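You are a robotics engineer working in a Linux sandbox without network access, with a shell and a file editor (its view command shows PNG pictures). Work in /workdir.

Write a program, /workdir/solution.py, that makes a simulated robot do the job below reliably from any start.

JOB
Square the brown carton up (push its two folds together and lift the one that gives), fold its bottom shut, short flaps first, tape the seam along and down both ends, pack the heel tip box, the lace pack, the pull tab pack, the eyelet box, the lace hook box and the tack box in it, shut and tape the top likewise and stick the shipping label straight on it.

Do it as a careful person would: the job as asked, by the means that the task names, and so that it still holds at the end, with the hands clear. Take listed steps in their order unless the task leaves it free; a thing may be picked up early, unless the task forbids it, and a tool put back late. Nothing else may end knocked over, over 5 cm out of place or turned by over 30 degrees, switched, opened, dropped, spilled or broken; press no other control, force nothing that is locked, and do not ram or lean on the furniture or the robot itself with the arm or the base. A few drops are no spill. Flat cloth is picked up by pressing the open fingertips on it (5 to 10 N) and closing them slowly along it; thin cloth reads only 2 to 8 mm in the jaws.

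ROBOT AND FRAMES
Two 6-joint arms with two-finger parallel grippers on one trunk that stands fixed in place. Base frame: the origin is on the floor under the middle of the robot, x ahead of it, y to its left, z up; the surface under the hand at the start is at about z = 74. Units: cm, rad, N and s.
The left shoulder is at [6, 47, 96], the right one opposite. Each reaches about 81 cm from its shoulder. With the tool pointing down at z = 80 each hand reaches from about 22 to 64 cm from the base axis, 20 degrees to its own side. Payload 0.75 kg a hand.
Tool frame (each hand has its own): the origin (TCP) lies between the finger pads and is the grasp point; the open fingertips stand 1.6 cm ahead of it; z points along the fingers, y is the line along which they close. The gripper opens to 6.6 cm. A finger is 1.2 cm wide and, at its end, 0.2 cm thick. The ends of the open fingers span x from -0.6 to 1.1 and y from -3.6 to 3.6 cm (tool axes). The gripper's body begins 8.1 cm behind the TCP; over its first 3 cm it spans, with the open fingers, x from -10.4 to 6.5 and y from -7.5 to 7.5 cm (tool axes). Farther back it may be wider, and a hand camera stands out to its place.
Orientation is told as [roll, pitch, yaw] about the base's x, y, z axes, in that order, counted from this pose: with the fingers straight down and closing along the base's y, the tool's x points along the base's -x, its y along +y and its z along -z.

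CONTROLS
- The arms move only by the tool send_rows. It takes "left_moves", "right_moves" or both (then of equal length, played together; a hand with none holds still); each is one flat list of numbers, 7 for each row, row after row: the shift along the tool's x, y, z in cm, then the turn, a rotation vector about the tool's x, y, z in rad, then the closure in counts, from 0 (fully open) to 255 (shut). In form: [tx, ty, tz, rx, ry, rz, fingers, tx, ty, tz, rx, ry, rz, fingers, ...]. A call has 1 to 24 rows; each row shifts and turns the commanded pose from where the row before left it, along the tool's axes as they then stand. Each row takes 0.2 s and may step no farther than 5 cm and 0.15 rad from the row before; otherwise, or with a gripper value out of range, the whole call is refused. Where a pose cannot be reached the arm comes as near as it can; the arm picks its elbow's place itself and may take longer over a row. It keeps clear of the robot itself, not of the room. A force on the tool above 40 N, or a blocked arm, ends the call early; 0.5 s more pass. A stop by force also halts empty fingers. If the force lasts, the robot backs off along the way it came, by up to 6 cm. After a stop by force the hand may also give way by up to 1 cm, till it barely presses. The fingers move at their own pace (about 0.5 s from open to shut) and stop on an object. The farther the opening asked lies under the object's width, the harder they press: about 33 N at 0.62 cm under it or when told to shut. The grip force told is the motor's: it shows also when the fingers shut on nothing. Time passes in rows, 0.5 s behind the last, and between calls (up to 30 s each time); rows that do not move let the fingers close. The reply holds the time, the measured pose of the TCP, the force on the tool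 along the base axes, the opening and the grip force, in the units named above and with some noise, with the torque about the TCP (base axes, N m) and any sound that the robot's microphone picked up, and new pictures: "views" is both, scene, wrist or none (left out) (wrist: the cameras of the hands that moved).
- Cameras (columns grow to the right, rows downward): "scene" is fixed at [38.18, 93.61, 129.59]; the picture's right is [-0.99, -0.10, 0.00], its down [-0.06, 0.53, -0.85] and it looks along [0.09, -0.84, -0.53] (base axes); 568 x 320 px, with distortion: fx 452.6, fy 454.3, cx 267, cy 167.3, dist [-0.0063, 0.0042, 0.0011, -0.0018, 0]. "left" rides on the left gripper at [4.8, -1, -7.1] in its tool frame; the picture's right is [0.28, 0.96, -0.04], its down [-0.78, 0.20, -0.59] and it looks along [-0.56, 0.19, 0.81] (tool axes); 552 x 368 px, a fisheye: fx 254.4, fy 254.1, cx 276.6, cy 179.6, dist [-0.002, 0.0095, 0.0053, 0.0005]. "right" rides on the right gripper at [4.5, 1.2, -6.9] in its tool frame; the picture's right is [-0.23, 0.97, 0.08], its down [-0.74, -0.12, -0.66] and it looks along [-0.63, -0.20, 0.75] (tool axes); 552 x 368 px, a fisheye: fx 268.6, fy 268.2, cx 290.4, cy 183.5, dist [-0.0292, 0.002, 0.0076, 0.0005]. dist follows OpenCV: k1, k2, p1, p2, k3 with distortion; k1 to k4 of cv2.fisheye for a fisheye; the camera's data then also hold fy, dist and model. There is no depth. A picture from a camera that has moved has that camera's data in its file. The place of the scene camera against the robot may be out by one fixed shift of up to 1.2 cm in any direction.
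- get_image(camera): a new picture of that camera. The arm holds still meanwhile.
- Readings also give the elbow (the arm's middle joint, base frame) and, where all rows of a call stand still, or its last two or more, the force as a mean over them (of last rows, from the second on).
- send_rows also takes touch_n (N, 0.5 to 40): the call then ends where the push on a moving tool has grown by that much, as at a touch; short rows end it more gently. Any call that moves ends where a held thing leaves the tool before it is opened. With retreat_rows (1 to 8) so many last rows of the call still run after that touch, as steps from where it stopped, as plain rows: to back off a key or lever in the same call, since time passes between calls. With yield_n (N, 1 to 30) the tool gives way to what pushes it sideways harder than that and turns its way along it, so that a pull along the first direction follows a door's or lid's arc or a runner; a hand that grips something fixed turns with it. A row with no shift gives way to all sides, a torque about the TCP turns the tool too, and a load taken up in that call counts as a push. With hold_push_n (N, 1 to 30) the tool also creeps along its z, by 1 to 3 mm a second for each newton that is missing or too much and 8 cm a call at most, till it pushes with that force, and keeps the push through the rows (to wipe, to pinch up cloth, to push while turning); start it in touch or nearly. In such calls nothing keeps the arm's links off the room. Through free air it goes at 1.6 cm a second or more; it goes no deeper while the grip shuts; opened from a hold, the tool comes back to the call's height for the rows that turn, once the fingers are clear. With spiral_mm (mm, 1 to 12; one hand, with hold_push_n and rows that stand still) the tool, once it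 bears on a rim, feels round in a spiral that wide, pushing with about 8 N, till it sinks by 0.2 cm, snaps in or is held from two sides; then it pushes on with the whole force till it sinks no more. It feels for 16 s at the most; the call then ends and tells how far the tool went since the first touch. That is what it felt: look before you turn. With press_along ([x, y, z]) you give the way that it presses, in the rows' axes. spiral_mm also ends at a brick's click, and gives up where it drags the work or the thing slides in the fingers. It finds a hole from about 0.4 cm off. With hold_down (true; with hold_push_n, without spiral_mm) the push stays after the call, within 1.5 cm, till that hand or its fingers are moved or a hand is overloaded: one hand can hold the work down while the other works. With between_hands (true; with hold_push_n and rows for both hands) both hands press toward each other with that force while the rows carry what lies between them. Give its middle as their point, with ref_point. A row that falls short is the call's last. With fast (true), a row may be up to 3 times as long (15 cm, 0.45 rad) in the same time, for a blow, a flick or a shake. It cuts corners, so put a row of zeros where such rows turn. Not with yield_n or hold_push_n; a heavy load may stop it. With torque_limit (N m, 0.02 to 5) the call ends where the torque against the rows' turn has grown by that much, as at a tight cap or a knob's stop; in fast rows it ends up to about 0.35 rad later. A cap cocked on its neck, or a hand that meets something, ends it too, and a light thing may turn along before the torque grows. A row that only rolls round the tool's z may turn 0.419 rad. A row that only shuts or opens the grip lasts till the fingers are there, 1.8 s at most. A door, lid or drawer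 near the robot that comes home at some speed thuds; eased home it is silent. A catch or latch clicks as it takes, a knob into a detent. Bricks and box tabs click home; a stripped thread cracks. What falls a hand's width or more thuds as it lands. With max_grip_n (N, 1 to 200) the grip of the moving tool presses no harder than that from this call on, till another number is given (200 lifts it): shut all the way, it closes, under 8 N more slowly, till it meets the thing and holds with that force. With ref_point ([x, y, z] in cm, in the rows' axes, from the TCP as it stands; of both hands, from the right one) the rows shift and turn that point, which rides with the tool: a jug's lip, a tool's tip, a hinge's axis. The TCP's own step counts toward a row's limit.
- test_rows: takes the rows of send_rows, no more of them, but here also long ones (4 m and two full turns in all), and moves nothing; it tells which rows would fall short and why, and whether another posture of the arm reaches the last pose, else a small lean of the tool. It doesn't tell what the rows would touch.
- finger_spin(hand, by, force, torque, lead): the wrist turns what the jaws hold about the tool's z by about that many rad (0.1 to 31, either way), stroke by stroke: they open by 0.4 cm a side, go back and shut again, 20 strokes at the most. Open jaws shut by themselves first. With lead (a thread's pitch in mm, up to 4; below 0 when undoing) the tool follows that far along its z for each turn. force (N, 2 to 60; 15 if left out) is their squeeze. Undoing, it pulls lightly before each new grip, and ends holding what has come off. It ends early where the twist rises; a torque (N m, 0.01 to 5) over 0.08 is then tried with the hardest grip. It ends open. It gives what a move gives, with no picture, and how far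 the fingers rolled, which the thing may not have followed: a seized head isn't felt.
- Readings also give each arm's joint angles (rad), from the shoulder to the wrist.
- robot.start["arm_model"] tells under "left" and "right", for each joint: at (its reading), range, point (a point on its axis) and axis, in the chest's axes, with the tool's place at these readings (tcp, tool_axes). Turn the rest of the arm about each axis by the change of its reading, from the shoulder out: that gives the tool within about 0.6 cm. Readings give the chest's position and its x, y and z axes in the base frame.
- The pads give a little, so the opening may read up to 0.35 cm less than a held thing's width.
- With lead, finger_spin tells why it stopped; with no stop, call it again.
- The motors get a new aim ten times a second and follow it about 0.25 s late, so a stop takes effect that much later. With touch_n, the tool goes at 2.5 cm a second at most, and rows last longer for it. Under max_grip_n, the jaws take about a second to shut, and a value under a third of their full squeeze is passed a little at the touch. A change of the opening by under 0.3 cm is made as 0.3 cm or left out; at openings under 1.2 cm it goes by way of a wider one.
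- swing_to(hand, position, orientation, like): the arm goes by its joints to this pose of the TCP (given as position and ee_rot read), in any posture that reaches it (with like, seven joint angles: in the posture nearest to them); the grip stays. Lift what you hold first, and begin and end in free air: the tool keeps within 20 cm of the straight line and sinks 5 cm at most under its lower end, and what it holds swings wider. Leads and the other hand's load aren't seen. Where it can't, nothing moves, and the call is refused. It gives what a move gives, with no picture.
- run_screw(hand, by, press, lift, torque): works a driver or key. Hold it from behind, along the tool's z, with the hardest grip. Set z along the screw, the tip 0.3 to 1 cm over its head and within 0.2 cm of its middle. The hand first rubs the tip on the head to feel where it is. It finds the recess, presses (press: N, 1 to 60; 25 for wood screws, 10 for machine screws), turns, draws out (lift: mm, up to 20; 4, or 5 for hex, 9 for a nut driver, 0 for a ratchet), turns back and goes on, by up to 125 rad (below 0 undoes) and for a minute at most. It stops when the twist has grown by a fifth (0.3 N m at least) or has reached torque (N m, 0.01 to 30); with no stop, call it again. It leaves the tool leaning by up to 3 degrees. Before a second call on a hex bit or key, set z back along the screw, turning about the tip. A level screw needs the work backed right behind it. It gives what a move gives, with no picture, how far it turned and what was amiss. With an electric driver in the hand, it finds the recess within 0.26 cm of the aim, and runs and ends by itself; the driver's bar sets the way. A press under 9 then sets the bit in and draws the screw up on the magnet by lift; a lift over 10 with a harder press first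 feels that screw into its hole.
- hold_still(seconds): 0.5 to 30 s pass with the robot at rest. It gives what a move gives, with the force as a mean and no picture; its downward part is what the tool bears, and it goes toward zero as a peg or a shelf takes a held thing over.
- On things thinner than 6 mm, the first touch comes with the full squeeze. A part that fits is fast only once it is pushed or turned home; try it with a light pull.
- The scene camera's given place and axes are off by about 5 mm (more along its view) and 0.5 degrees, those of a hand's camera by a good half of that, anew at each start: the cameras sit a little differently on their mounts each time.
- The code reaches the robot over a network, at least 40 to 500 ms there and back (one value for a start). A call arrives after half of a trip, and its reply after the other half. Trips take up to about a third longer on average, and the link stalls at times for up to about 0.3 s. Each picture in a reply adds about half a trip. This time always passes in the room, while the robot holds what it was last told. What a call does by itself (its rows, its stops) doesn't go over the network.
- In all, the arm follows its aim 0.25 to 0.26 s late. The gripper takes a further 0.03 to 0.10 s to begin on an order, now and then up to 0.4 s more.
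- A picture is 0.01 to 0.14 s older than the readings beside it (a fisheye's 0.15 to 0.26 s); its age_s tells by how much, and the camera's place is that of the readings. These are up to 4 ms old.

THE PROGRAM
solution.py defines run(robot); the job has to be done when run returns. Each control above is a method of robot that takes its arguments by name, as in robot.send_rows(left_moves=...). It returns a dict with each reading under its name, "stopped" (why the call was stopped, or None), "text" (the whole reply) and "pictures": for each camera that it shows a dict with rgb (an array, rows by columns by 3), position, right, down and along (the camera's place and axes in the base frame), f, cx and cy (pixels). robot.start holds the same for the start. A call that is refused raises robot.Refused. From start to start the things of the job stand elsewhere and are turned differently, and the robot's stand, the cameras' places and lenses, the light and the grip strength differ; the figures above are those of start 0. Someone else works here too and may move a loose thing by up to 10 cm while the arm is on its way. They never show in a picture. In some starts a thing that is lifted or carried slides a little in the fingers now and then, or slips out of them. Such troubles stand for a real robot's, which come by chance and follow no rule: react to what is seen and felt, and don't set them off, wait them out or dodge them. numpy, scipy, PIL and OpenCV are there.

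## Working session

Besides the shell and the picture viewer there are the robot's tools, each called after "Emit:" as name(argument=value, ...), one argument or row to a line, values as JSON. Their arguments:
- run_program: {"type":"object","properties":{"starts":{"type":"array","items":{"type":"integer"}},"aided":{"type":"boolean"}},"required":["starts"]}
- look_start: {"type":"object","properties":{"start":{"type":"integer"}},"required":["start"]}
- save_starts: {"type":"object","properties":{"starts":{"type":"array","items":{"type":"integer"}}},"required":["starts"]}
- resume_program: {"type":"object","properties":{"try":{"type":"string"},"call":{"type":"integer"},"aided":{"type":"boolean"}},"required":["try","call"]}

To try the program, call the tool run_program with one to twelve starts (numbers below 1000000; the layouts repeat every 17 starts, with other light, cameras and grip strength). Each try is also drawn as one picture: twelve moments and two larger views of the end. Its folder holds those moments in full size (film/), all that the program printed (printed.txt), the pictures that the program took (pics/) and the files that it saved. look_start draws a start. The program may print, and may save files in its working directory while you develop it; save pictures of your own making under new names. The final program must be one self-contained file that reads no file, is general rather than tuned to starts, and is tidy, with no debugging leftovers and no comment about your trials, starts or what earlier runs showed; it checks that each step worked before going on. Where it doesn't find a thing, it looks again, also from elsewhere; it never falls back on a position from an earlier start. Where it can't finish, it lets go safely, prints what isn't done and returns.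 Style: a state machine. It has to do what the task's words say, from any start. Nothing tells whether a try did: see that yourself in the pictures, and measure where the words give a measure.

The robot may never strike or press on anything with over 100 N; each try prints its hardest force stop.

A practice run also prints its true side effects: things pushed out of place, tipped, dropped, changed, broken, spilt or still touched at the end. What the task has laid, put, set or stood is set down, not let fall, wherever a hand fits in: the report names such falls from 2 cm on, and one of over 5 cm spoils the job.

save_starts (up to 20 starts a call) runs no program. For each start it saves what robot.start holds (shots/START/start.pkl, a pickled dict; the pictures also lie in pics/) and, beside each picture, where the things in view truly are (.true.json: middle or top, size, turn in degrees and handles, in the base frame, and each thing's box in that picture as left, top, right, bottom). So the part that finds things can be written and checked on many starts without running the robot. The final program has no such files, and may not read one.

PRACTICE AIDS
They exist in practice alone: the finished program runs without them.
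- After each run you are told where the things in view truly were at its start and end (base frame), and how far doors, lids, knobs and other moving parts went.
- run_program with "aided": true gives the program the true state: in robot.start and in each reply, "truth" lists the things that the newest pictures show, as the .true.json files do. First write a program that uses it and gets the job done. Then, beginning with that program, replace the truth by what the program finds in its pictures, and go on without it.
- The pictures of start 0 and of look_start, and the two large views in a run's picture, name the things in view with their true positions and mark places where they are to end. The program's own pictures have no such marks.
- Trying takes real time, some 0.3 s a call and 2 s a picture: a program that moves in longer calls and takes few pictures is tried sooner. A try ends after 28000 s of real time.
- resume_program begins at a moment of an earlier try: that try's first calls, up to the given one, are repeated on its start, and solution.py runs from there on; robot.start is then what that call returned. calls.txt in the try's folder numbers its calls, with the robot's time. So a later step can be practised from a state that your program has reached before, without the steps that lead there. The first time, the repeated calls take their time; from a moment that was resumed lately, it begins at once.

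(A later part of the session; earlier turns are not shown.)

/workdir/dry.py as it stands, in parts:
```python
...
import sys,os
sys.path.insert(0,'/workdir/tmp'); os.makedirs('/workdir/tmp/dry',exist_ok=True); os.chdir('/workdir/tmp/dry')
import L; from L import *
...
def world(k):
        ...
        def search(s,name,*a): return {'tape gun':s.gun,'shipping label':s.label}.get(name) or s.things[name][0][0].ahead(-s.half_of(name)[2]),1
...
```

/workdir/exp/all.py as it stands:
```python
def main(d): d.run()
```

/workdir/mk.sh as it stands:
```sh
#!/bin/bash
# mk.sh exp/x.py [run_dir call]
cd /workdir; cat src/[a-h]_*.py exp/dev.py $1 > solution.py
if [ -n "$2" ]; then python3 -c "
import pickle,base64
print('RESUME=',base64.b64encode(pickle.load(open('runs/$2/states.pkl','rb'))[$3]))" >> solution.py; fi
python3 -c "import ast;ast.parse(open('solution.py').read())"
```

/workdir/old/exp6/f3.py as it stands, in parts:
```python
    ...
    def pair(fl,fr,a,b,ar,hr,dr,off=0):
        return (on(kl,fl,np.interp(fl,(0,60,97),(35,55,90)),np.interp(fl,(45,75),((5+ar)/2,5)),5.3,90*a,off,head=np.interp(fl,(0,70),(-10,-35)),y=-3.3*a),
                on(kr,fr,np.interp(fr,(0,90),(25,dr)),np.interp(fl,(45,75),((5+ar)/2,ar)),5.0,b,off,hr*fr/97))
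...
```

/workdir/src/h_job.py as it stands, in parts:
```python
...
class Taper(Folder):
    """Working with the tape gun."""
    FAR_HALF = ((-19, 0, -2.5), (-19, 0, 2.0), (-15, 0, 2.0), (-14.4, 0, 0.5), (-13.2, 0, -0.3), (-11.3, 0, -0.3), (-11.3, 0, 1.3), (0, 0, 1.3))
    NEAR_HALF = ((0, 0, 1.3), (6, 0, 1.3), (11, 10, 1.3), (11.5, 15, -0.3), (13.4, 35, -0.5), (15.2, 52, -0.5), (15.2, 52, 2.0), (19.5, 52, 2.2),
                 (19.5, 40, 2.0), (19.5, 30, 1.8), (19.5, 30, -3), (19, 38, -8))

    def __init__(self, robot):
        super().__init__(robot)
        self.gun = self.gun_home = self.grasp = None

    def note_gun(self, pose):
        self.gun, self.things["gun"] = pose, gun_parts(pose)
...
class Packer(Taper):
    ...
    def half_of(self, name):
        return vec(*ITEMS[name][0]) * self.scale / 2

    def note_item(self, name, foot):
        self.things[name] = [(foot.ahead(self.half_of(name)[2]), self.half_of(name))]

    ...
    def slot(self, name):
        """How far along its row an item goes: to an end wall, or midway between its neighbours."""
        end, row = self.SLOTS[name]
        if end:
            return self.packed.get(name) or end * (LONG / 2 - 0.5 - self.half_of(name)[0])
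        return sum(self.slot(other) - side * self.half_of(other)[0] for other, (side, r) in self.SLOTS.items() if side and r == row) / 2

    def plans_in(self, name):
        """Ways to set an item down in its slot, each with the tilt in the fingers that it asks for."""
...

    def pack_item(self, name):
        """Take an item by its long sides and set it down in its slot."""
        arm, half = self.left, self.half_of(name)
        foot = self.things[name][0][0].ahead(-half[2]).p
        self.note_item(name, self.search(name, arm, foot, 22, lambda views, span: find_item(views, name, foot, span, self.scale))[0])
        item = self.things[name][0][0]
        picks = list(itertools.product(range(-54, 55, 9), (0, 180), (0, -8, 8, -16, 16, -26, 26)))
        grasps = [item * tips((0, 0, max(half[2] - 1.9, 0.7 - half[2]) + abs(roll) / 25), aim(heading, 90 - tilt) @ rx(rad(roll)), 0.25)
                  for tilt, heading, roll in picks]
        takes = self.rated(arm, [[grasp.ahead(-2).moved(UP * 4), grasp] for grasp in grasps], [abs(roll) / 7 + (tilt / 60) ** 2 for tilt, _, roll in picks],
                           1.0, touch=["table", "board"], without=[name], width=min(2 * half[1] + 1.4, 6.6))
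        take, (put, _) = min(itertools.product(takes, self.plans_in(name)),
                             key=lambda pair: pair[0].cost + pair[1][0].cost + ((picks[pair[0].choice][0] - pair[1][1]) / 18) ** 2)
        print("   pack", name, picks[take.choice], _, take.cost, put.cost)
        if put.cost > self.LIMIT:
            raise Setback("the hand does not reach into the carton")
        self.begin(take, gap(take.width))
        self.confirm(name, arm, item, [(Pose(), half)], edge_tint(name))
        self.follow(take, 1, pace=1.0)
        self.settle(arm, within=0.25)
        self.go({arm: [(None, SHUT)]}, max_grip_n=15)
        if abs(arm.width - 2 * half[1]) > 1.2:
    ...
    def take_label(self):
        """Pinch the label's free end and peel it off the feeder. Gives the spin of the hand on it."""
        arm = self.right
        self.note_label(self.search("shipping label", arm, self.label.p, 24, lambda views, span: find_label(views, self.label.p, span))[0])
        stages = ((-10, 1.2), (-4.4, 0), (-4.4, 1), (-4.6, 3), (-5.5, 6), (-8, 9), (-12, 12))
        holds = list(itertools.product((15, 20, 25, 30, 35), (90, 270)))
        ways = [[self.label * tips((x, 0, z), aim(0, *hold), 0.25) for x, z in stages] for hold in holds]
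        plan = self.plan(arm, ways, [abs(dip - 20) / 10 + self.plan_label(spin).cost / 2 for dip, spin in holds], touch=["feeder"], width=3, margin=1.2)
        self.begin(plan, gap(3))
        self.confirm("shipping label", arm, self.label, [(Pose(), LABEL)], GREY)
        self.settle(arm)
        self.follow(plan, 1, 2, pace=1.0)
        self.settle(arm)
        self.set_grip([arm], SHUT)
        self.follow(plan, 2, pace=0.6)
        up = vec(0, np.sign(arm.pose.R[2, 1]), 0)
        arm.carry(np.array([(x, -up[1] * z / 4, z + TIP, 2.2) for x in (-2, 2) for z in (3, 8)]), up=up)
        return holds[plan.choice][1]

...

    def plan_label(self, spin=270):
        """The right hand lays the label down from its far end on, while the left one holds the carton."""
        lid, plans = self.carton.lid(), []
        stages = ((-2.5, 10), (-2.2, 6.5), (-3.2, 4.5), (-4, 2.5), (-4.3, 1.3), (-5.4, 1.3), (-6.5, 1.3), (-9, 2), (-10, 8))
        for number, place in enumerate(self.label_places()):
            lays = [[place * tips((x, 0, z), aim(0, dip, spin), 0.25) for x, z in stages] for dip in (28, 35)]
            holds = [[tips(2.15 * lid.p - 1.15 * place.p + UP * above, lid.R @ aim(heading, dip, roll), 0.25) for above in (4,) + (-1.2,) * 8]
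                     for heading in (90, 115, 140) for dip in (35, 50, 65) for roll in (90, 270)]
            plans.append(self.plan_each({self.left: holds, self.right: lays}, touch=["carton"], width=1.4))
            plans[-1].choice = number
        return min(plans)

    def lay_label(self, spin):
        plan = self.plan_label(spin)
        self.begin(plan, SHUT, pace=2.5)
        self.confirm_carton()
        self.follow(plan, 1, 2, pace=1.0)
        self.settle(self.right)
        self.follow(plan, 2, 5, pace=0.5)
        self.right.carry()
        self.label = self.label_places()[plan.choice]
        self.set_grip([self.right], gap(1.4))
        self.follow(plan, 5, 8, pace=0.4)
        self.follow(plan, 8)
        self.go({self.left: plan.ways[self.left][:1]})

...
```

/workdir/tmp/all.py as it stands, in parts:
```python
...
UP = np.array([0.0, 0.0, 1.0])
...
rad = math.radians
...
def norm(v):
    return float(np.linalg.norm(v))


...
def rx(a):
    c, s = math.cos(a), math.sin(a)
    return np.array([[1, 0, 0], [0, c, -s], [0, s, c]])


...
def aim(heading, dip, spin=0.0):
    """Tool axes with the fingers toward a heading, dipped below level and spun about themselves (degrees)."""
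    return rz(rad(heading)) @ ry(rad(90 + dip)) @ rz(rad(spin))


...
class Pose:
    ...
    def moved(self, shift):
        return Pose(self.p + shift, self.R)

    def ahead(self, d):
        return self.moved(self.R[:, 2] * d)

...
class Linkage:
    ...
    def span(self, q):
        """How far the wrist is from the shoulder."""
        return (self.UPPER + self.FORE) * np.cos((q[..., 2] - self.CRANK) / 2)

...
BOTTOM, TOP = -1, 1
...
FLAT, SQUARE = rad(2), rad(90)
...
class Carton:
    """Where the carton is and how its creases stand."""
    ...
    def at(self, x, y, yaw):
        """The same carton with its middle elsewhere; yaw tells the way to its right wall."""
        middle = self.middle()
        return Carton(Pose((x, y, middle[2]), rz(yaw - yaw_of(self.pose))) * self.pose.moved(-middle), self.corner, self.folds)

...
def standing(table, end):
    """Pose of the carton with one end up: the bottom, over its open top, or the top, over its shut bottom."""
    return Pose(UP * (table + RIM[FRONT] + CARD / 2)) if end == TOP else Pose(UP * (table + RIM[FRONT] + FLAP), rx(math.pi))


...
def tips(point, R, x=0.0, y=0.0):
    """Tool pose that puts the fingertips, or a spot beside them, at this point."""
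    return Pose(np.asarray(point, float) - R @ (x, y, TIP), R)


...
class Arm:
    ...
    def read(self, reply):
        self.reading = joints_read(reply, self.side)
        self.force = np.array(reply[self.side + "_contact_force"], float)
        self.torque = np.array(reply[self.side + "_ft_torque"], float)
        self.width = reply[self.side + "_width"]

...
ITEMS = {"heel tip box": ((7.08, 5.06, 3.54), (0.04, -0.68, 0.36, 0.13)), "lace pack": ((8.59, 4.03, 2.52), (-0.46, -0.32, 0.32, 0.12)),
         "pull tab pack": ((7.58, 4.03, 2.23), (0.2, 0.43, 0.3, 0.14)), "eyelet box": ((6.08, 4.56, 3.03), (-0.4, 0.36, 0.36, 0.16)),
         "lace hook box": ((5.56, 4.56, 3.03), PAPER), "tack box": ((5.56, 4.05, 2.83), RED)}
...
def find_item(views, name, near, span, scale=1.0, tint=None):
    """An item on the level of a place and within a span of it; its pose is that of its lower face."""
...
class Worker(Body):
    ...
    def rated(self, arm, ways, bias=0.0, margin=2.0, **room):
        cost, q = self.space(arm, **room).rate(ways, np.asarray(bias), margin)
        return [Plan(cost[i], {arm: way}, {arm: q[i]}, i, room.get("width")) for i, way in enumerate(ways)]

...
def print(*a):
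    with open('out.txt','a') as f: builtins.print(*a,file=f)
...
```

```bash
cd /workdir && python3 - <<'E'
s=open('src/h_job.py').read()
s=s.replace("FAR_HALF = ((-19, 0, -2.5), (-19, 0, 2.0), (-15, 0, 2.0), (-14.4, 0, 0.5), (-13.2, 0, -0.3), (-11.3, 0, -0.3), (-11.3, 0, 1.3), (0, 0, 1.3))",
"FAR_HALF = ((-19, 4, -2.5), (-19, 4, 2.0), (-15, 8, 2.0), (-14.4, 10, 0.5), (-13.2, 13, -0.3), (-11.3, 13, -0.3), (-11.3, 13, 1.3), (0, 5, 1.3))")
s=s.replace("NEAR_HALF = ((0, 0, 1.3), (6, 0, 1.3),","NEAR_HALF = ((0, 5, 1.3), (6, 5, 1.3),")
a=s.index('    def pack_item'); b=s.index('        print("   pack"')
s=s[:a]+'''    def plans_on(self, name):
        """Ways to take an item by its long sides, each with its tilt in the fingers; a far one may have to be taken askew."""
        (item, half), = self.things[name]
        plans = []
        for skew in (0, -12, 12, -24, 24):
            width = 2 * half[1] / math.cos(rad(skew)) + abs(skew) / 35 + 1.4
            picks = list(itertools.product(range(-54, 55, 9), (skew, 180 + skew), (0, -8, 8, -16, 16, -24, 24, -32, 32)))
            grasps = [item * tips((0, 0, max(half[2] - 1.9, 0.7 - half[2]) + abs(roll) / 25), aim(heading, 90 - tilt) @ rx(rad(roll)), 0.25)
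                      for tilt, heading, roll in picks]
            bias = [abs(roll) / 7 + (tilt / 60) ** 2 + abs(skew) / 6 + 10 * max(width - 6.6, 0) for tilt, _, roll in picks]
            takes = self.rated(self.left, [[grasp.ahead(-2).moved(UP * 4), grasp] for grasp in grasps], bias, 1.0,
                               touch=["table", "board"], without=[name], width=min(width, 6.6))
            plans += [(take, tilt) for take, (tilt, _, _) in zip(takes, picks)]
            for take, pick in zip(takes, picks):
                take.choice = pick
        return sorted(plans)[:60]

    def pack_item(self, name):
        """Take an item and set it down in its slot."""
        arm, half = self.left, self.half_of(name)
        foot = self.things[name][0][0].ahead(-half[2]).p
        self.note_item(name, self.search(name, arm, foot, 22, lambda views, span: find_item(views, name, foot, span, self.scale))[0])
        item = self.things[name][0][0]
        (take, _), (put, _) = min(itertools.product(self.plans_on(name), self.plans_in(name)),
                                  key=lambda pair: pair[0][0].cost + pair[1][0].cost + ((pair[0][1] - pair[1][1]) / 18) ** 2)
'''+s[b:]
s=s.replace('picks[take.choice], _, take.cost','take.choice, _, take.cost')
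s=s.replace('''        holds = list(itertools.product((15, 20, 25, 30, 35), (90, 270)))
        ways = [[self.label * tips((x, 0, z), aim(0, *hold), 0.25) for x, z in stages] for hold in holds]
        plan = self.plan(arm, ways, [abs(dip - 20) / 10 + self.plan_label(spin).cost / 2 for dip, spin in holds], touch=["feeder"], width=3, margin=1.2)
''','''        holds = list(itertools.product((0, -10, 10), range(15, 46, 5), (90, 270)))
        ways = [[self.label * tips((x, 0, z), aim(*hold), 0.25) for x, z in stages] for hold in holds]
        laying = {spin: min(self.plan_label(0, spin).cost, 2 * self.LIMIT) for spin in (90, 270)}
        plan = self.plan(arm, ways, [abs(skew) / 5 + abs(dip - 20) / 10 + laying[spin] / 2 for skew, dip, spin in holds], touch=["feeder"], width=3, margin=1.2)
''')
s=s.replace("return holds[plan.choice][1]","return holds[plan.choice][::2]").replace("Gives the spin of the hand on it","Gives the skew and spin of the hand on it")
s=s.replace("def plan_label(self, spin=270)","def plan_label(self, skew=0, spin=270)").replace("aim(0, dip, spin), 0.25) for x, z in stages] for dip in (28, 35)]","aim(skew, dip, spin), 0.25) for x, z in stages] for dip in (28, 35)]")
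s=s.replace('''    def lay_label(self, spin):
        plan = self.plan_label(spin)''','''    def lay_label(self, hold):
        plan = self.plan_label(*hold)''')
open('src/h_job.py','w').write(s)
E
cat > tmp/t8.py <<'E'
import sys; sys.path.insert(0,'/workdir'); from dry import *
for k in range(17):
    D=world(k); D.carton=Carton(standing(D.table,TOP),SQUARE,np.full(8,SQUARE)).at(42,-5,-1.5); o=[]
    for n in ITEMS:
        p=D.plans_on(n)[0][0]; it=D.things.pop(n)[0][0]
        if p.cost>2.5: o.append('%s d%.0f %.1f %s s%.0f'%(n[:6],norm(it.p[:2]-(6,47)),p.cost,p.choice,D.left.link.span(p.angles[D.left]).max()))
    if o: print(k,o)
E
python3 tmp/t8.py;  python3 dry.py 1 8 | grep -E "####|!!|finish|Error|cost ([4-9]|[0-9][0-9])\."
```

```text
0 ['pull t d68 3.8 (36, 0, 16) s57']
4 ['heel t d63 2.6 (27, 0, 16) s55', 'lace p d60 6.4 (-27, 0, -16) s57', 'tack b d72 10.6 (-45, 24, 32) s56']
6 ['heel t d29 4.9 (-27, 180, 16) s23']
11 ['heel t d31 4.0 (45, 180, 8) s17', 'lace p d40 3.2 (45, 180, 8) s26']
13 ['pull t d67 4.4 (27, 0, 24) s55']
14 ['lace p d57 3.8 (9, 0, 24) s53', 'pull t d68 12.0 (0, 0, 24) s59']
#### layout 1
   #52 begin run_tape cost 4.0 choice 0 ['l', 'r']
   #81 begin turn_over cost 5.3 choice 1 ['l', 'r']
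   #205 begin lay_label cost 4.2 choice 0 ['l', 'r']
== finish #220 t715 real58 cpu59
#### layout 8
   #201 begin take_label cost 4.7 choice 13 ['r']
== finish #221 t723 real39 cpu98
```

```bash
cd /workdir && ./mk.sh exp/all.py; python3 wet.py 0 2>&1 | cut -c1-200 | grep -E "FAIL|END|!!|Error"
```

```text
END #420 t994 real91
```

Emit:
run_program(
  starts=[0,1,2,4],
  aided=true,
)

```text
start 0: the program ran to its end; ended at 1453 s after 665 calls; force stops 8, the hardest at 56 N; side effects: none; picture: runs/075_start0/film.png
truly, at the start (base frame, cm): brown carton middle [41.6, 9.6, 74.2], turned -88.0 degrees; heel tip box middle [66.9, 41.7, 76.5], turned 143.0 degrees; brown carton inside top [37.1, 9.5, 82.9], turned -88.0 degrees; lace pack middle [59.4, 33.4, 75.9], turned 64.0 degrees; pull tab pack middle [72.6, 34.2, 75.8], turned 44.0 degrees; eyelet box middle [52.0, 36.4, 76.2], turned 74.0 degrees; lace hook box middle [63.9, 26.4, 76.2], turned 145.0 degrees; tack box middle [59.4, 44.3, 76.1], turned 78.0 degrees; shipping label middle [62.0, -42.8, 81.6], turned -89.0 degrees; brown carton back bottom flap middle [32.7, -7.7, 75.2], turned to 0.0 degrees (shut 90.0, open 0.0); brown carton front bottom flap middle [32.2, 9.3, 74.2], turned to 0.0 degrees (shut 90.0, open 0.0); brown carton left bottom flap middle [32.5, 12.8, 74.9], turned to 0.0 degrees (shut 90.0, open 0.0); brown carton back wall middle [42.1, -7.4, 75.2], turned to 178.0 degrees (shut 90.0, open 0.0); brown carton left wall middle [41.5, 13.1, 74.9], turned to 2.0 degrees (shut 90.0, open 0.0); brown carton back top flap middle [51.5, -7.1, 75.2], turned to 0.0 degrees (shut 90.0, open 0.0); brown carton front top flap middle [51.0, 9.9, 74.2],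 turned to 0.0 degrees (shut 90.0, open 0.0)
truly, at the end (base frame, cm): brown carton middle [44.2, 3.9, 79.3], turned -26.0 degrees; shipping label middle [38.5, -6.7, 84.5], turned -115.0 degrees; red tape gun middle [40.2, -34.5, 76.9], turned -9.0 degrees; brown carton back wall middle [36.9, -11.8, 79.3], turned to 91.5 degrees (shut 90.0, open 0.0); label feeder middle [64.6, -42.8, 77.8], turned -89.0 degrees; brown carton back top flap middle [38.8, -8.0, 84.3], turned to 90.2 degrees (shut 90.0, open 0.0); spares board middle [62.6, 35.7, 74.3], turned -132.0 degrees; brown carton right top flap middle [47.6, -7.6, 84.0], turned to 90.0 degrees (shut 90.0, open 0.0); brown carton right wall middle [51.5, -9.4, 79.3], turned to 88.5 degrees (shut 90.0, open 0.0)
truly, parts that move: brown carton back bottom flap turns from 90 (shut) to 0 (open) degrees: 0 at the start, 0 to 90.3 on the way, 90 at the end; brown carton front bottom flap turns from 90 (shut) to 0 (open) degrees: 0 at the start, -1.4 to 90.3 on the way, 90 at the end; brown carton left bottom flap turns from 90 (shut) to 0 (open) degrees: 0 at the start, 0 to 143.2 on the way, 89.7 at the end; brown carton back wall turns from 90 (shut) to 0 (open) degrees: 178 at the start, 45 to 178 on the way, 91.5 at the end; brown carton left wall turns from 90 (shut) to 0 (open) degrees: 2 at the start, 2 to 135 on the way, 88.5 at the end; brown carton back top flap turns from 90 (shut) to 0 (open) degrees: 0 at the start, -1.3 to 90.3 on the way, 90.2 at the end; brown carton front top flap turns from 90 (shut) to 0 (open) degrees: 0 at the start, -2.1 to 90.3 on the way, 90.3 at the end; brown carton left top flap turns from 90 (shut) to 0 (open) degrees: 0 at the start, -0.1 to 123.3 on the way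, 90 at the end

start 1: the program ran to its end; ended at 248 s after 143 calls; force stops 12, the hardest at 49 N; side effects: the hand isn't clear of order carton; picture: runs/075_start1/film.png
truly, at the start (base frame, cm): brown carton middle [43.6, 16.3, 74.9], turned -77.0 degrees; heel tip box middle [27.8, 41.4, 77.2], turned 5.0 degrees; brown carton inside top [39.3, 15.4, 83.6], turned -77.0 degrees; lace pack middle [24.3, 47.4, 76.5], turned 6.0 degrees; pull tab pack middle [37.9, 46.7, 76.4], turned 49.0 degrees; eyelet box middle [41.0, 39.3, 76.9], turned 146.0 degrees; lace hook box middle [33.0, 53.5, 76.9], turned -70.0 degrees; tack box middle [32.1, 34.1, 76.8], turned 155.0 degrees; shipping label middle [73.0, -24.3, 82.3], turned -78.0 degrees; brown carton back bottom flap middle [38.2, -2.3, 75.9], turned to 0.0 degrees (shut 90.0, open 0.0); brown carton right bottom flap middle [39.3, -5.6, 75.2], turned to -0.0 degrees (shut 90.0, open 0.0); brown carton front bottom flap middle [34.5, 14.3, 74.9], turned to 0.0 degrees (shut 90.0, open 0.0); brown carton left bottom flap middle [34.1, 17.8, 75.6], turned to 0.0 degrees (shut 90.0, open 0.0); brown carton back wall middle [47.3, -0.2, 75.9], turned to 178.0 degrees (shut 90.0, open 0.0); spares board middle [32.5, 44.2, 75.0], turned 30.0 degrees; brown carton left wall middle [42.8, 19.8, 75.6], turned to 2.0 degrees (shut 90.0, open 0.0)
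truly, at the end (base frame, cm): heel tip box middle [27.9, 41.4, 77.2], turned 5.0 degrees; brown carton inside top [28.8, 15.0, 83.6], turned -86.0 degrees; lace pack middle [24.3, 47.4, 76.5], turned 7.0 degrees; pull tab pack middle [37.9, 46.7, 76.4], turned 49.0 degrees; eyelet box middle [41.1, 39.3, 76.9], turned 147.0 degrees; lace hook box middle [33.0, 53.5, 76.9], turned -70.0 degrees; tack box middle [32.2, 34.1, 76.8], turned 156.0 degrees; shipping label middle [73.0, -24.3, 82.3], turned -78.0 degrees; brown carton right wall middle [34.8, -5.2, 75.2], turned to 2.0 degrees (shut 90.0, open 0.0); brown carton left wall middle [33.0, 18.8, 75.6], turned to 2.0 degrees (shut 90.0, open 0.0); brown carton back wall middle [34.5, -1.6, 75.9], turned to 178.0 degrees (shut 90.0, open 0.0); brown carton right top flap middle [43.8, -4.5, 75.2], turned to -0.0 degrees (shut 90.0, open 0.0); brown carton right bottom flap middle [25.8, -5.8, 75.2], turned to -0.1 degrees (shut 90.0, open 0.0); brown carton left top flap middle [42.0, 19.5, 75.6], turned to 0.0 degrees (shut 90.0, open 0.0); brown carton left bottom flap middle [24.0, 18.1, 75.6], turned to 0.0 degrees (shut 90.0, open 0.0); brown carton back top flap middle [43.9, -0.9, 75.9], turned to 0.0 degrees (shut 90.0, open 0.0)
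truly, parts that move: brown carton back bottom flap turns from 90 (shut) to 0 (open) degrees: 0 at the start, 0 to 0.5 on the way, 0.5 at the end; brown carton right bottom flap turns from 90 (shut) to 0 (open) degrees: -0 at the start, -0.1 to -0 on the way, -0.1 at the end; brown carton front bottom flap turns from 90 (shut) to 0 (open) degrees: 0 at the start, 0 to 0.1 on the way, 0.1 at the end; brown carton left bottom flap turns from 90 (shut) to 0 (open) degrees: 0 at the start, 0 to 0 on the way, 0 at the end; brown carton back wall turns from 90 (shut) to 0 (open) degrees: 178 at the start, 178 to 178 on the way, 178 at the end; brown carton left wall turns from 90 (shut) to 0 (open) degrees: 2 at the start, 2 to 2 on the way, 2 at the end; brown carton left top flap turns from 90 (shut) to 0 (open) degrees: 0 at the start, 0 to 0 on the way, 0 at the end; brown carton front top flap turns from 90 (shut) to 0 (open) degrees: 0 at the start, 0 to 0 on the way, 0 at the end

start 2: the program ran to its end; ended at 843 s after 313 calls; force stops 2, the hardest at 40 N; side effects: none; picture: runs/075_start2/film.png
truly, at the start (base frame, cm): brown carton middle [41.2, 12.5, 74.2], turned -68.0 degrees; heel tip box middle [36.2, 32.2, 76.4], turned -55.0 degrees; brown carton inside top [37.1, 10.8, 82.9], turned -68.0 degrees; lace pack middle [32.8, 41.7, 75.8], turned -18.0 degrees; pull tab pack middle [27.6, 29.2, 75.7], turned 12.0 degrees; eyelet box middle [26.4, 37.2, 76.1], turned 135.0 degrees; lace hook box middle [42.3, 42.5, 76.1], turned 169.0 degrees; tack box middle [44.7, 34.8, 76.0], turned 39.0 degrees; shipping label middle [71.9, -32.7, 81.6], turned -95.0 degrees; brown carton front bottom flap middle [32.5, 9.0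, 74.2], turned to 0.0 degrees (shut 90.0, open 0.0); brown carton left bottom flap middle [31.5, 12.4, 74.9], turned to 0.0 degrees (shut 90.0, open 0.0); brown carton back bottom flap middle [38.9, -6.8, 75.2], turned to 0.0 degrees (shut 90.0, open 0.0); brown carton left wall middle [39.9, 15.7, 74.9], turned to 2.0 degrees (shut 90.0, open 0.0); brown carton right bottom flap middle [40.6, -9.9, 74.5], turned to -0.0 degrees (shut 90.0, open 0.0); brown carton back wall middle [47.6, -3.2, 75.2], turned to 178.0 degrees (shut 90.0, open 0.0); brown carton right wall middle [48.9, -6.5, 74.5], turned to 2.0 degrees (shut 90.0, open 0.0)
truly, at the end (base frame, cm): brown carton middle [50.3, 11.9, 79.3], turned -99.0 degrees; heel tip box middle [41.7, 3.7, 78.4], turned 83.0 degrees; brown carton inside top [41.8, 13.3, 74.8], turned -99.0 degrees; lace pack middle [32.8, 41.7, 75.8], turned -18.0 degrees; pull tab pack middle [27.5, 29.2, 75.7], turned 12.0 degrees; eyelet box middle [26.4, 37.3, 76.1], turned 135.0 degrees; lace hook box middle [42.3, 42.5, 76.1], turned 169.0 degrees; tack box middle [44.7, 34.8, 76.0], turned 39.0 degrees; shipping label middle [71.9, -32.7, 81.6], turned -95.0 degrees; brown carton back top flap middle [33.0, 14.0, 88.7], turned to -1.0 degrees (shut 90.0, open 0.0); brown carton right top flap middle [39.6, -1.2, 87.7], turned to -29.6 degrees (shut 90.0, open 0.0); brown carton left top flap middle [43.1, 20.8, 84.5], turned to 82.7 degrees (shut 90.0, open 0.0); brown carton front top flap middle [50.4, 11.9, 88.7], turned to -0.9 degrees (shut 90.0, open 0.0); brown carton left wall middle [43.6, 25.0, 79.3], turned to 88.0 degrees (shut 90.0, open 0.0); brown carton right wall middle [39.8, 0.9, 79.3], turned to 88.0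 degrees (shut 90.0, open 0.0); brown carton back wall middle [33.1, 14.0, 79.3], turned to 92.0 degrees (shut 90.0, open 0.0)
truly, parts that move: brown carton front bottom flap turns from 90 (shut) to 0 (open) degrees: 0 at the start, -2 to 90.3 on the way, 90.2 at the end; brown carton left bottom flap turns from 90 (shut) to 0 (open) degrees: 0 at the start, -0.3 to 144.7 on the way, 89.9 at the end; brown carton back bottom flap turns from 90 (shut) to 0 (open) degrees: 0 at the start, 0 to 90.3 on the way, 90.2 at the end; brown carton left wall turns from 90 (shut) to 0 (open) degrees: 2 at the start, 2 to 135 on the way, 88 at the end; brown carton right bottom flap turns from 90 (shut) to 0 (open) degrees: -0 at the start, -0.5 to 143.4 on the way, 89.9 at the end; brown carton back wall turns from 90 (shut) to 0 (open) degrees: 178 at the start, 45 to 178 on the way, 92 at the end; brown carton right wall turns from 90 (shut) to 0 (open) degrees: 2 at the start, 2 to 135 on the way, 88 at the end; brown carton left top flap turns from 90 (shut) to 0 (open) degrees: 0 at the start, 0 to 82.7 on the way, 82.7 at the end

start 4: the program ran to its end; ended at 710 s after 292 calls; force stops 3, the hardest at 59 N; side effects: order gun is still touched; picture: runs/075_start4/film.png
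truly, at the start (base frame, cm): brown carton middle [50.0, 11.5, 74.9], turned -107.0 degrees; heel tip box middle [66.9, 30.1, 77.1], turned 53.0 degrees; brown carton inside top [45.7, 12.8, 83.6], turned -107.0 degrees; lace pack middle [65.6, 40.6, 76.6], turned -86.0 degrees; pull tab pack middle [58.7, 31.2, 76.4], turned 83.0 degrees; eyelet box middle [57.4, 41.4, 76.9], turned -148.0 degrees; lace hook box middle [72.4, 41.0, 76.9], turned 9.0 degrees; tack box middle [75.5, 29.6, 76.8], turned 78.0 degrees; shipping label middle [66.8, -41.2, 82.2], turned -96.0 degrees; brown carton back bottom flap middle [36.0, -1.9, 75.9], turned to 0.0 degrees (shut 90.0, open 0.0); brown carton right bottom flap middle [35.3, -5.4, 75.2], turned to -0.0 degrees (shut 90.0, open 0.0); brown carton back wall middle [44.9, -4.7, 75.9], turned to 178.0 degrees (shut 90.0, open 0.0); brown carton back top flap middle [53.9, -7.5, 75.9], turned to 0.0 degrees (shut 90.0, open 0.0); brown carton front bottom flap middle [41.0, 14.3, 74.9], turned to 0.0 degrees (shut 90.0, open 0.0); brown carton left bottom flap middle [42.5, 17.5, 75.6], turned to 0.0 degrees (shut 90.0, open 0.0); brown carton left wall middle [51.1, 14.8, 75.6], turned to 2.0 degrees (shut 90.0, open 0.0)
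truly, at the end (base frame, cm): brown carton middle [38.8, -15.7, 88.4], turned -41.0 degrees; heel tip box middle [66.9, 30.1, 77.1], turned 53.0 degrees; lace pack middle [65.6, 40.6, 76.6], turned -86.0 degrees; pull tab pack middle [58.7, 31.2, 76.4], turned 83.0 degrees; eyelet box middle [57.4, 41.4, 76.9], turned -148.0 degrees; lace hook box middle [72.4, 41.0, 76.9], turned 9.0 degrees; tack box middle [75.5, 29.6, 76.8], turned 78.0 degrees; shipping label middle [66.8, -41.2, 82.2], turned -96.0 degrees; red tape gun middle [38.9, -5.0, 107.8], turned 59.0 degrees; brown carton front bottom flap middle [41.0, -13.1, 96.0], turned to 53.3 degrees (shut 90.0, open 0.0); brown carton left bottom flap middle [38.5, -3.9, 93.2], turned to 87.6 degrees (shut 90.0, open 0.0); brown carton back bottom flap middle [47.9, -5.2, 96.0], turned to 53.4 degrees (shut 90.0, open 0.0); brown carton right bottom flap middle [50.4, -14.3, 93.2], turned to 87.6 degrees (shut 90.0, open 0.0); brown carton left wall middle [35.3, -1.1, 88.4], turned to 89.9 degrees (shut 90.0, open 0.0); brown carton back wall middle [50.2, -2.6, 88.4], turned to 90.1 degrees (shut 90.0, open 0.0); brown carton left top flap middle [35.3, -1.1, 79.4], turned to 0.1 degrees (shut 90.0, open 0.0)
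truly, parts that move: brown carton back bottom flap turns from 90 (shut) to 0 (open) degrees: 0 at the start, 0 to 90.3 on the way, 53.4 at the end; brown carton right bottom flap turns from 90 (shut) to 0 (open) degrees: -0 at the start, -2.2 to 140.8 on the way, 87.6 at the end; brown carton back wall turns from 90 (shut) to 0 (open) degrees: 178 at the start, 45 to 178 on the way, 90.1 at the end; brown carton back top flap turns from 90 (shut) to 0 (open) degrees: 0 at the start, 0 to 0.4 on the way, 0.4 at the end; brown carton front bottom flap turns from 90 (shut) to 0 (open) degrees: 0 at the start, -2.1 to 90.3 on the way, 53.3 at the end; brown carton left bottom flap turns from 90 (shut) to 0 (open) degrees: 0 at the start, -0.2 to 142.6 on the way, 87.6 at the end; brown carton left wall turns from 90 (shut) to 0 (open) degrees: 2 at the start, 2 to 135 on the way, 89.9 at the end; brown carton right top flap turns from 90 (shut) to 0 (open) degrees: -0 at the start, -0 to 0.1 on the way, 0.1 at the end
```

```bash
cd /workdir && ls runs | tail -12 && wc -l src/*.py exp/dev.py && ls runs/075_start0* 
```

```text
071_start15
071_start16
072_start0
072_start10
072_start2
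073_start0
073_start2
074_start0
075_start0
075_start1
075_start2
075_start4
   233 src/a_base.py
   204 src/b_model.py
   182 src/c_motion.py
   118 src/d_plan.py
   300 src/e_see.py
   203 src/f_work.py
   318 src/g_fold.py
   465 src/h_job.py
   132 exp/dev.py
  2155 total
calls.pkl
calls.txt
film
film.png
out.txt
pics
pics.pkl
printed.txt
solution.py
states.pkl
```

```bash
cd /workdir && cat runs/075_start0*/out.txt | cut -c1-220 | head -150
```

```text
== survey #0 t0 real0 cpu0
   calibrated 0.6883067 0.908820614469772 [42.36  9.71 -1.54 74.07] [ 1.67  0.48 -0.5  -4.68 -1.81 -2.34] [ 0.81  0.36 -0.76 -2.21 -1.32  0.05]
== take_stock #53 t112 real111 cpu3
   off [0.76 0.11 0.06]
   search spares board 0.5478395061728395 [65.81 34.07 74.81]
   search tape gun 0.9388971684053651 [ 53.64 -40.17  76.85]
   search shipping label 0.8850415512465374 [ 62.92 -42.86  81.53]
   search heel tip box 0.924 [67.83 41.68 74.67]
   search lace pack 0.957983193277311 [60.31 33.45 74.67]
   search pull tab pack 0.9532710280373832 [73.36 34.17 74.74]
   search eyelet box 0.8548387096774194 [52.91 36.51 74.67]
   search lace hook box 0.6979166666666666 [65.23 26.09 74.81]
   search tack box 0.9468085106382979 [60.34 44.29 74.66]
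== square_up #60 t125 real128 cpu7
   site 1 -0.3455998120203849
   #60 begin open_up cost 0.7 choice (-1, 8) ['l', 'r']
   confirm carton 0.8924050632911392 148
   pinch 0.07439173036233626 1.8670371344668515
   given 3.1593292435591427
   TXT 71 stopped in row 1 (right hand): the arm was blocked (hand on something outside); the commanded pose is now the measured one
   pinch 0.07439173036233626 -0.12049419119821363
   TXT 77 stopped in row 1 (right hand): the force on the tool passed its limit at 40 N (the readings are from after the stop); the commanded pose is now the measured one
   TXT 79 stopped in row 2 (right hand): the force on the tool passed its limit at 40 N (the readings are from after the stop); the commanded pose is now the measured one
   TXT 82 stopped in row 1 (right hand): the force on the tool passed its limit at 40 N (the readings are from after the stop); the commanded pose is now the measured one
   TXT 84 stopped in row 2 (right hand): the force on the tool passed its limit at 40 N (the readings are from after the stop); the commanded pose is now the measured one
   pinch 0.07439173036233626 0.5848798780082822
!! #88 square_up the fold does not give [('square_up', 1919), ('open_up', 1413)]
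   #88 at l tip[42.4 22.1 74.4] e[0.37 0.15 0.3 ] F[2. 2. 0.] w6.6
   #88 at r tip[ 43.6 -17.1  78.6] e[0.09 0.05 0.22] F[13.  8. -7.] w6.6
   carton share 0.9685230024213075 [-0.38 -0.8  -0.15  0.43 -0.55 -0.13]
       meant (42.6 1.2 74.7) yaw -88.2 up 0.00 corner 2.0 [0 0 0 0]
       seen  (43.1 -1.0 74.8) yaw -87.8 up 0.00 corner 2.1 [0 0 0 0]
       TRUE  (43.2 -1.1 74.8) yaw -88.0 up -0.00 corner 2.0 [0 0 0 0]
== square_up #96 t178 real209 cpu7
   site 10 0.6116003845560533
   shift to [ 39.29   2.12 -89.7 ]
   #96 begin shift cost 0.1 choice 3 ['l', 'r']
   confirm carton 0.9263803680981595 153
   carton share 0.955607476635514 [-0.63  0.34 -0.33  0.47 -0.27  0.04]
       meant (39.3 2.1 74.8) yaw -89.7 up 0.00 corner 2.1 [0 0 0 0]
       seen  (39.9 2.3 74.7) yaw -90.6 up 0.00 corner 1.9 [1 0 0 0]
       TRUE  (40.0 2.2 74.8) yaw -90.7 up -0.00 corner 2.0 [0 0 0 0]
   #107 begin open_up cost 0.4 choice (-1, 8) ['l', 'r']
   confirm carton 0.9020979020979021 133
   pinch 0.12368026645822283 1.500134145889349
   given -0.257116715476809
   carton share 0.9269911504424779 [ 1.13 -0.03  0.05 -0.31  0.    0.33]
       meant (39.8 1.3 82.8) yaw -90.6 up 0.00 corner 80.0 [0 0 0 0]
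       seen  (40.8 0.7 74.8) yaw -88.1 up 0.00 corner 2.3 [ 1  0 -1 -1]
       TRUE  (40.8 0.6 74.8) yaw -88.2 up 0.00 corner 2.0 [0 0 0 0]
!! #126 square_up the carton has not stayed open [('square_up', 1920), ('check', 1984)]
   #126 at l tip[ 28.7  12.8 104.7] e[-0.1   0.1   0.68] F[ 2. -4. -6.] w6.6
   #126 at r tip[ 29.4  -6.8 105.6] e[ 0.08  0.08 -0.07] F[ 8. 12.  2.] w6.6
   carton share 0.941320293398533 [0.25 0.32 0.31 0.05 0.02 0.14]
       meant (40.8 0.7 74.8) yaw -88.1 up 0.00 corner 2.3 [ 1  0 -1 -1]
       seen  (40.8 0.6 74.7) yaw -88.1 up 0.00 corner 1.8 [ 0  0 -1 -1]
       TRUE  (40.8 0.6 74.8) yaw -88.2 up 0.00 corner 2.0 [0 0 0 0]
== square_up #134 t240 real276 cpu10
   site 1 -0.5608612592631443
   #134 begin open_up cost 0.4 choice (-1, 8) ['l', 'r']
   confirm carton 0.9096385542168675 156
   pinch 0.14733210372095584 1.2180911079871888
   given 0.9275249649575433
   TXT 145 stopped in row 6 (left hand): the force on the tool passed its limit at 40 N (the readings are from after the stop); the commanded pose is now the measured one
   TXT 148 stopped in row 3 (left hand): the force on the tool passed its limit at 50 N (the readings are from after the stop); the commanded pose is now the measured one
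   TXT 151 stopped in row 3 (left hand): the force on the tool passed its limit at 56 N (the readings are from after the stop); the commanded pose is now the measured one
!! #153 square_up stopped in row 3 (left hand): the force on the tool passed its limit at 56 N (the readings are from after the stop); the commanded pose is now the mea [('square_up', 1919), ('open_up', 1415), ('follow',
   #153 at l tip[41.8 17.7 76.2] e[-0.08  0.03 -0.03] F[-0.  0.  0.] w6.6
   #153 at r tip[ 43.6 -14.6  91. ] e[-0.02  0.03  0.01] F[ 0.  1. -1.] w6.6
   carton share 0.3958333333333333 [ 0.26 -0.68  0.73 -0.39  0.36  0.52]
   carton share 0.9456869009584664 [ 1.06 -0.47  0.18  0.09 -0.    0.11  0.61 -0.38  0.24 -0.06  0.04  0.14]
       meant (40.9 -0.3 82.8) yaw -88.1 up 0.00 corner 80.0 [0 0 0 0]
       seen  (42.4 0.8 74.7) yaw -86.9 up 0.00 corner 2.0 [ 0  0 -1 -1]
       TRUE  (42.4 0.8 74.8) yaw -86.9 up 0.00 corner 2.0 [0 0 0 0]
== square_up #165 t282 real333 cpu15
   site 1 -0.5096009698999514
   #165 begin open_up cost 0.5 choice (-1, 8) ['l', 'r']
   confirm carton 0.8988095238095238 158
   pinch 0.13002796048577636 1.766731991841394
   given 1.6311784104541631
   carton share 0.9044117647058824 [ 1.7  -0.2  -0.3  -0.35 -0.1   0.42]
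       meant (42.4 -0.1 82.8) yaw -86.9 up 0.00 corner 80.0 [0 0 0 0]
       seen  (42.4 1.5 82.9) yaw -85.3 up 0.00 corner 87.3 [-1  0 -1  1]
       TRUE  (42.4 1.4 83.0) yaw -85.3 up 0.00 corner 87.1 [0 0 0 0]
== stand #181 t326 real391 cpu16
   #181 begin stand_up cost 0.3 choice 0 ['l', 'r']
   confirm carton 0.8062015503875969 119
   carton share 0.8814935064935064 [ 0.02  0.22  0.48 -0.01  0.36  0.94]
       meant (39.4 1.3 87.7) yaw -103.3 up -1.00 corner 100.0 [0 0 0 0]
       seen  (39.4 2.0 87.7) yaw -104.7 up -1.00 corner 101.3 [-2  0  0  0]
       TRUE  (39.3 1.9 87.8) yaw -104.8 up -1.00 corner 100.4 [0 0 0 0]
== shut_short_flaps #194 t366 real438 cpu19
   site 17 1.382605686682178
   shift to [ 38.06   1.08 -99.5 ]
   #194 begin shift cost 0.1 choice 3 ['l', 'r']
   confirm carton 0.9076923076923077 185
   carton share 0.8728414442700158 [ 0.4   0.97 -0.02  0.44  0.62  0.82]
       meant (38.1 1.1 87.7) yaw -99.5 up -1.00 corner 90.0 [-2  0  0  0]
       seen  (38.2 1.2 87.7) yaw -99.5 up -1.00 corner 90.3 [-3 -3  0 -1]
       TRUE  (38.0 1.1 87.8) yaw -99.6 up -1.00 corner 90.1 [0 0 0 1]
   #206 begin fold_short cost 1.2 choice 15 ['l', 'r']
   confirm carton 0.875 110
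   carton share 0.8937784522003035 [ 0.21 -0.71 -0.31 -0.24 -0.24  0.26]
       meant (38.2 1.2 87.7) yaw -99.5 up -1.00 corner 90.3 [-3 85  0 85]
       seen  (38.1 1.5 87.7) yaw -99.8 up -1.00 corner 90.1 [-1 86  1 87]
       TRUE  (38.0 1.3 87.8) yaw -99.5 up -1.00 corner 90.1 [ 0 88  0 87]
== shut_long_flaps #216 t421 real508 cpu25
   site 49 2.6951324372043346
   shift to [ 39.9   -8.49 -27.87]
   #216 begin shift cost 0.3 choice 18 ['r']
   confirm carton 0.8582375478927203 251
   carton share 0.8511627906976744 [-0.04 -0.41 -0.74  0.11 -0.35  0.61]
       meant (39.9 -8.5 87.7) yaw -27.9 up -1.00 corner 90.1 [-1 86  1 87]
       seen  (40.5 -8.7 87.7) yaw -27.3 up -1.00 corner 87.5 [-2 86  3 87]
       TRUE  (40.5 -8.8 87.8) yaw -28.0 up -1.00 corner 88.2 [-1 87  0 87]
   #228 begin fold_long cost 2.2 choice 34 ['l', 'r']
   confirm carton 0.9166666666666666 122
   carton share 0.9081632653061225 [ 1.89  0.17  0.47 -0.18  0.1   1.22]
       meant (40.5 -8.7 87.7) yaw -27.3 up -1.00 corner 87.5 [53 88 53 88]
       seen  (41.2 -8.5 87.7) yaw -31.5 up -1.00 corner 88.8 [51 88 51 90]
       TRUE  (41.1 -8.4 87.8) yaw -31.4 up -1.00 corner 89.3 [53 88 53 88]
== tape #238 t480 real592 cpu40
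   search tape gun 0.90625 [ 53.77 -40.26  76.8 ]
   #240 begin take_gun cost 2.2 choice 60 ['r']
   confirm tape gun 0.6854838709677419 [0.16 0.23 0.34] 0.01085264188290326
   #249 begin see_grasp cost 0.0 choice 9 ['r']
   grasp [ 68.94 -17.11  -1.87  -0.08   0.    -0.01] 0.8896551724137931
       TRUE gun [0.08 0.03 0.04] [0.09 0.02 0.07]
   #256 begin run_tape cost 0.8 choice 4 ['l', 'r']
   confirm carton 0.9174757281553398 196
!! #261 tape the hands have no room for the near end of the tape [('tape', 1949), ('run_tape', 1678)]
   #261 at l tip[35.6 -5.4 93.7] e[ 0.18 -0.4   2.22] F[ 0. -5. 19.] w6.54
   #261 at r tip[ 57.8 -16.6 105.3] e[ 0.13 -0.12 -0.33] F[-16.  -3.  -4.] w2.17
   #261 begin put_gun_back cost 1.9 choice 75 ['r']
   carton share 0.921311475409836 [ 0.28 -0.53  0.01 -1.03 -0.71  0.97]
       meant (41.2 -8.5 87.7) yaw -31.5 up -1.00 corner 88.8 [90 90 90 90]
       seen  (39.8 -6.9 87.7) yaw -31.9 up -1.00 corner 88.7 [51 87 52 88]
       TRUE  (39.9 -6.9 87.8) yaw -31.9 up -1.00 corner 88.9 [53 88 53 88]
== tape #273 t556 real714 cpu43
   search tape gun 0.9047619047619048 [ 53.78 -40.11  77.  ]
   #275 begin take_gun cost 2.0 choice 60 ['r']
   confirm tape gun 0.7258064516129032 [0.28 0.05 0.15] 0.0034370333239892997
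   #281 begin see_grasp cost 0.0 choice 9 ['r']
   grasp [ 38.06 -17.12  -1.49   0.04  -0.    -0.  ] 0.8940397350993378
       TRUE gun [ 0.07 -0.    0.12] [ 0.15 -0.01  0.04]
   #288 begin run_tape cost 0.2 choice 0 ['l', 'r']
   confirm carton 0.9285714285714286 200
   TXT 294 heard: rip
   TXT 296 heard: rip, rip, rip
   TXT 300 heard: rip, rip, rip
```

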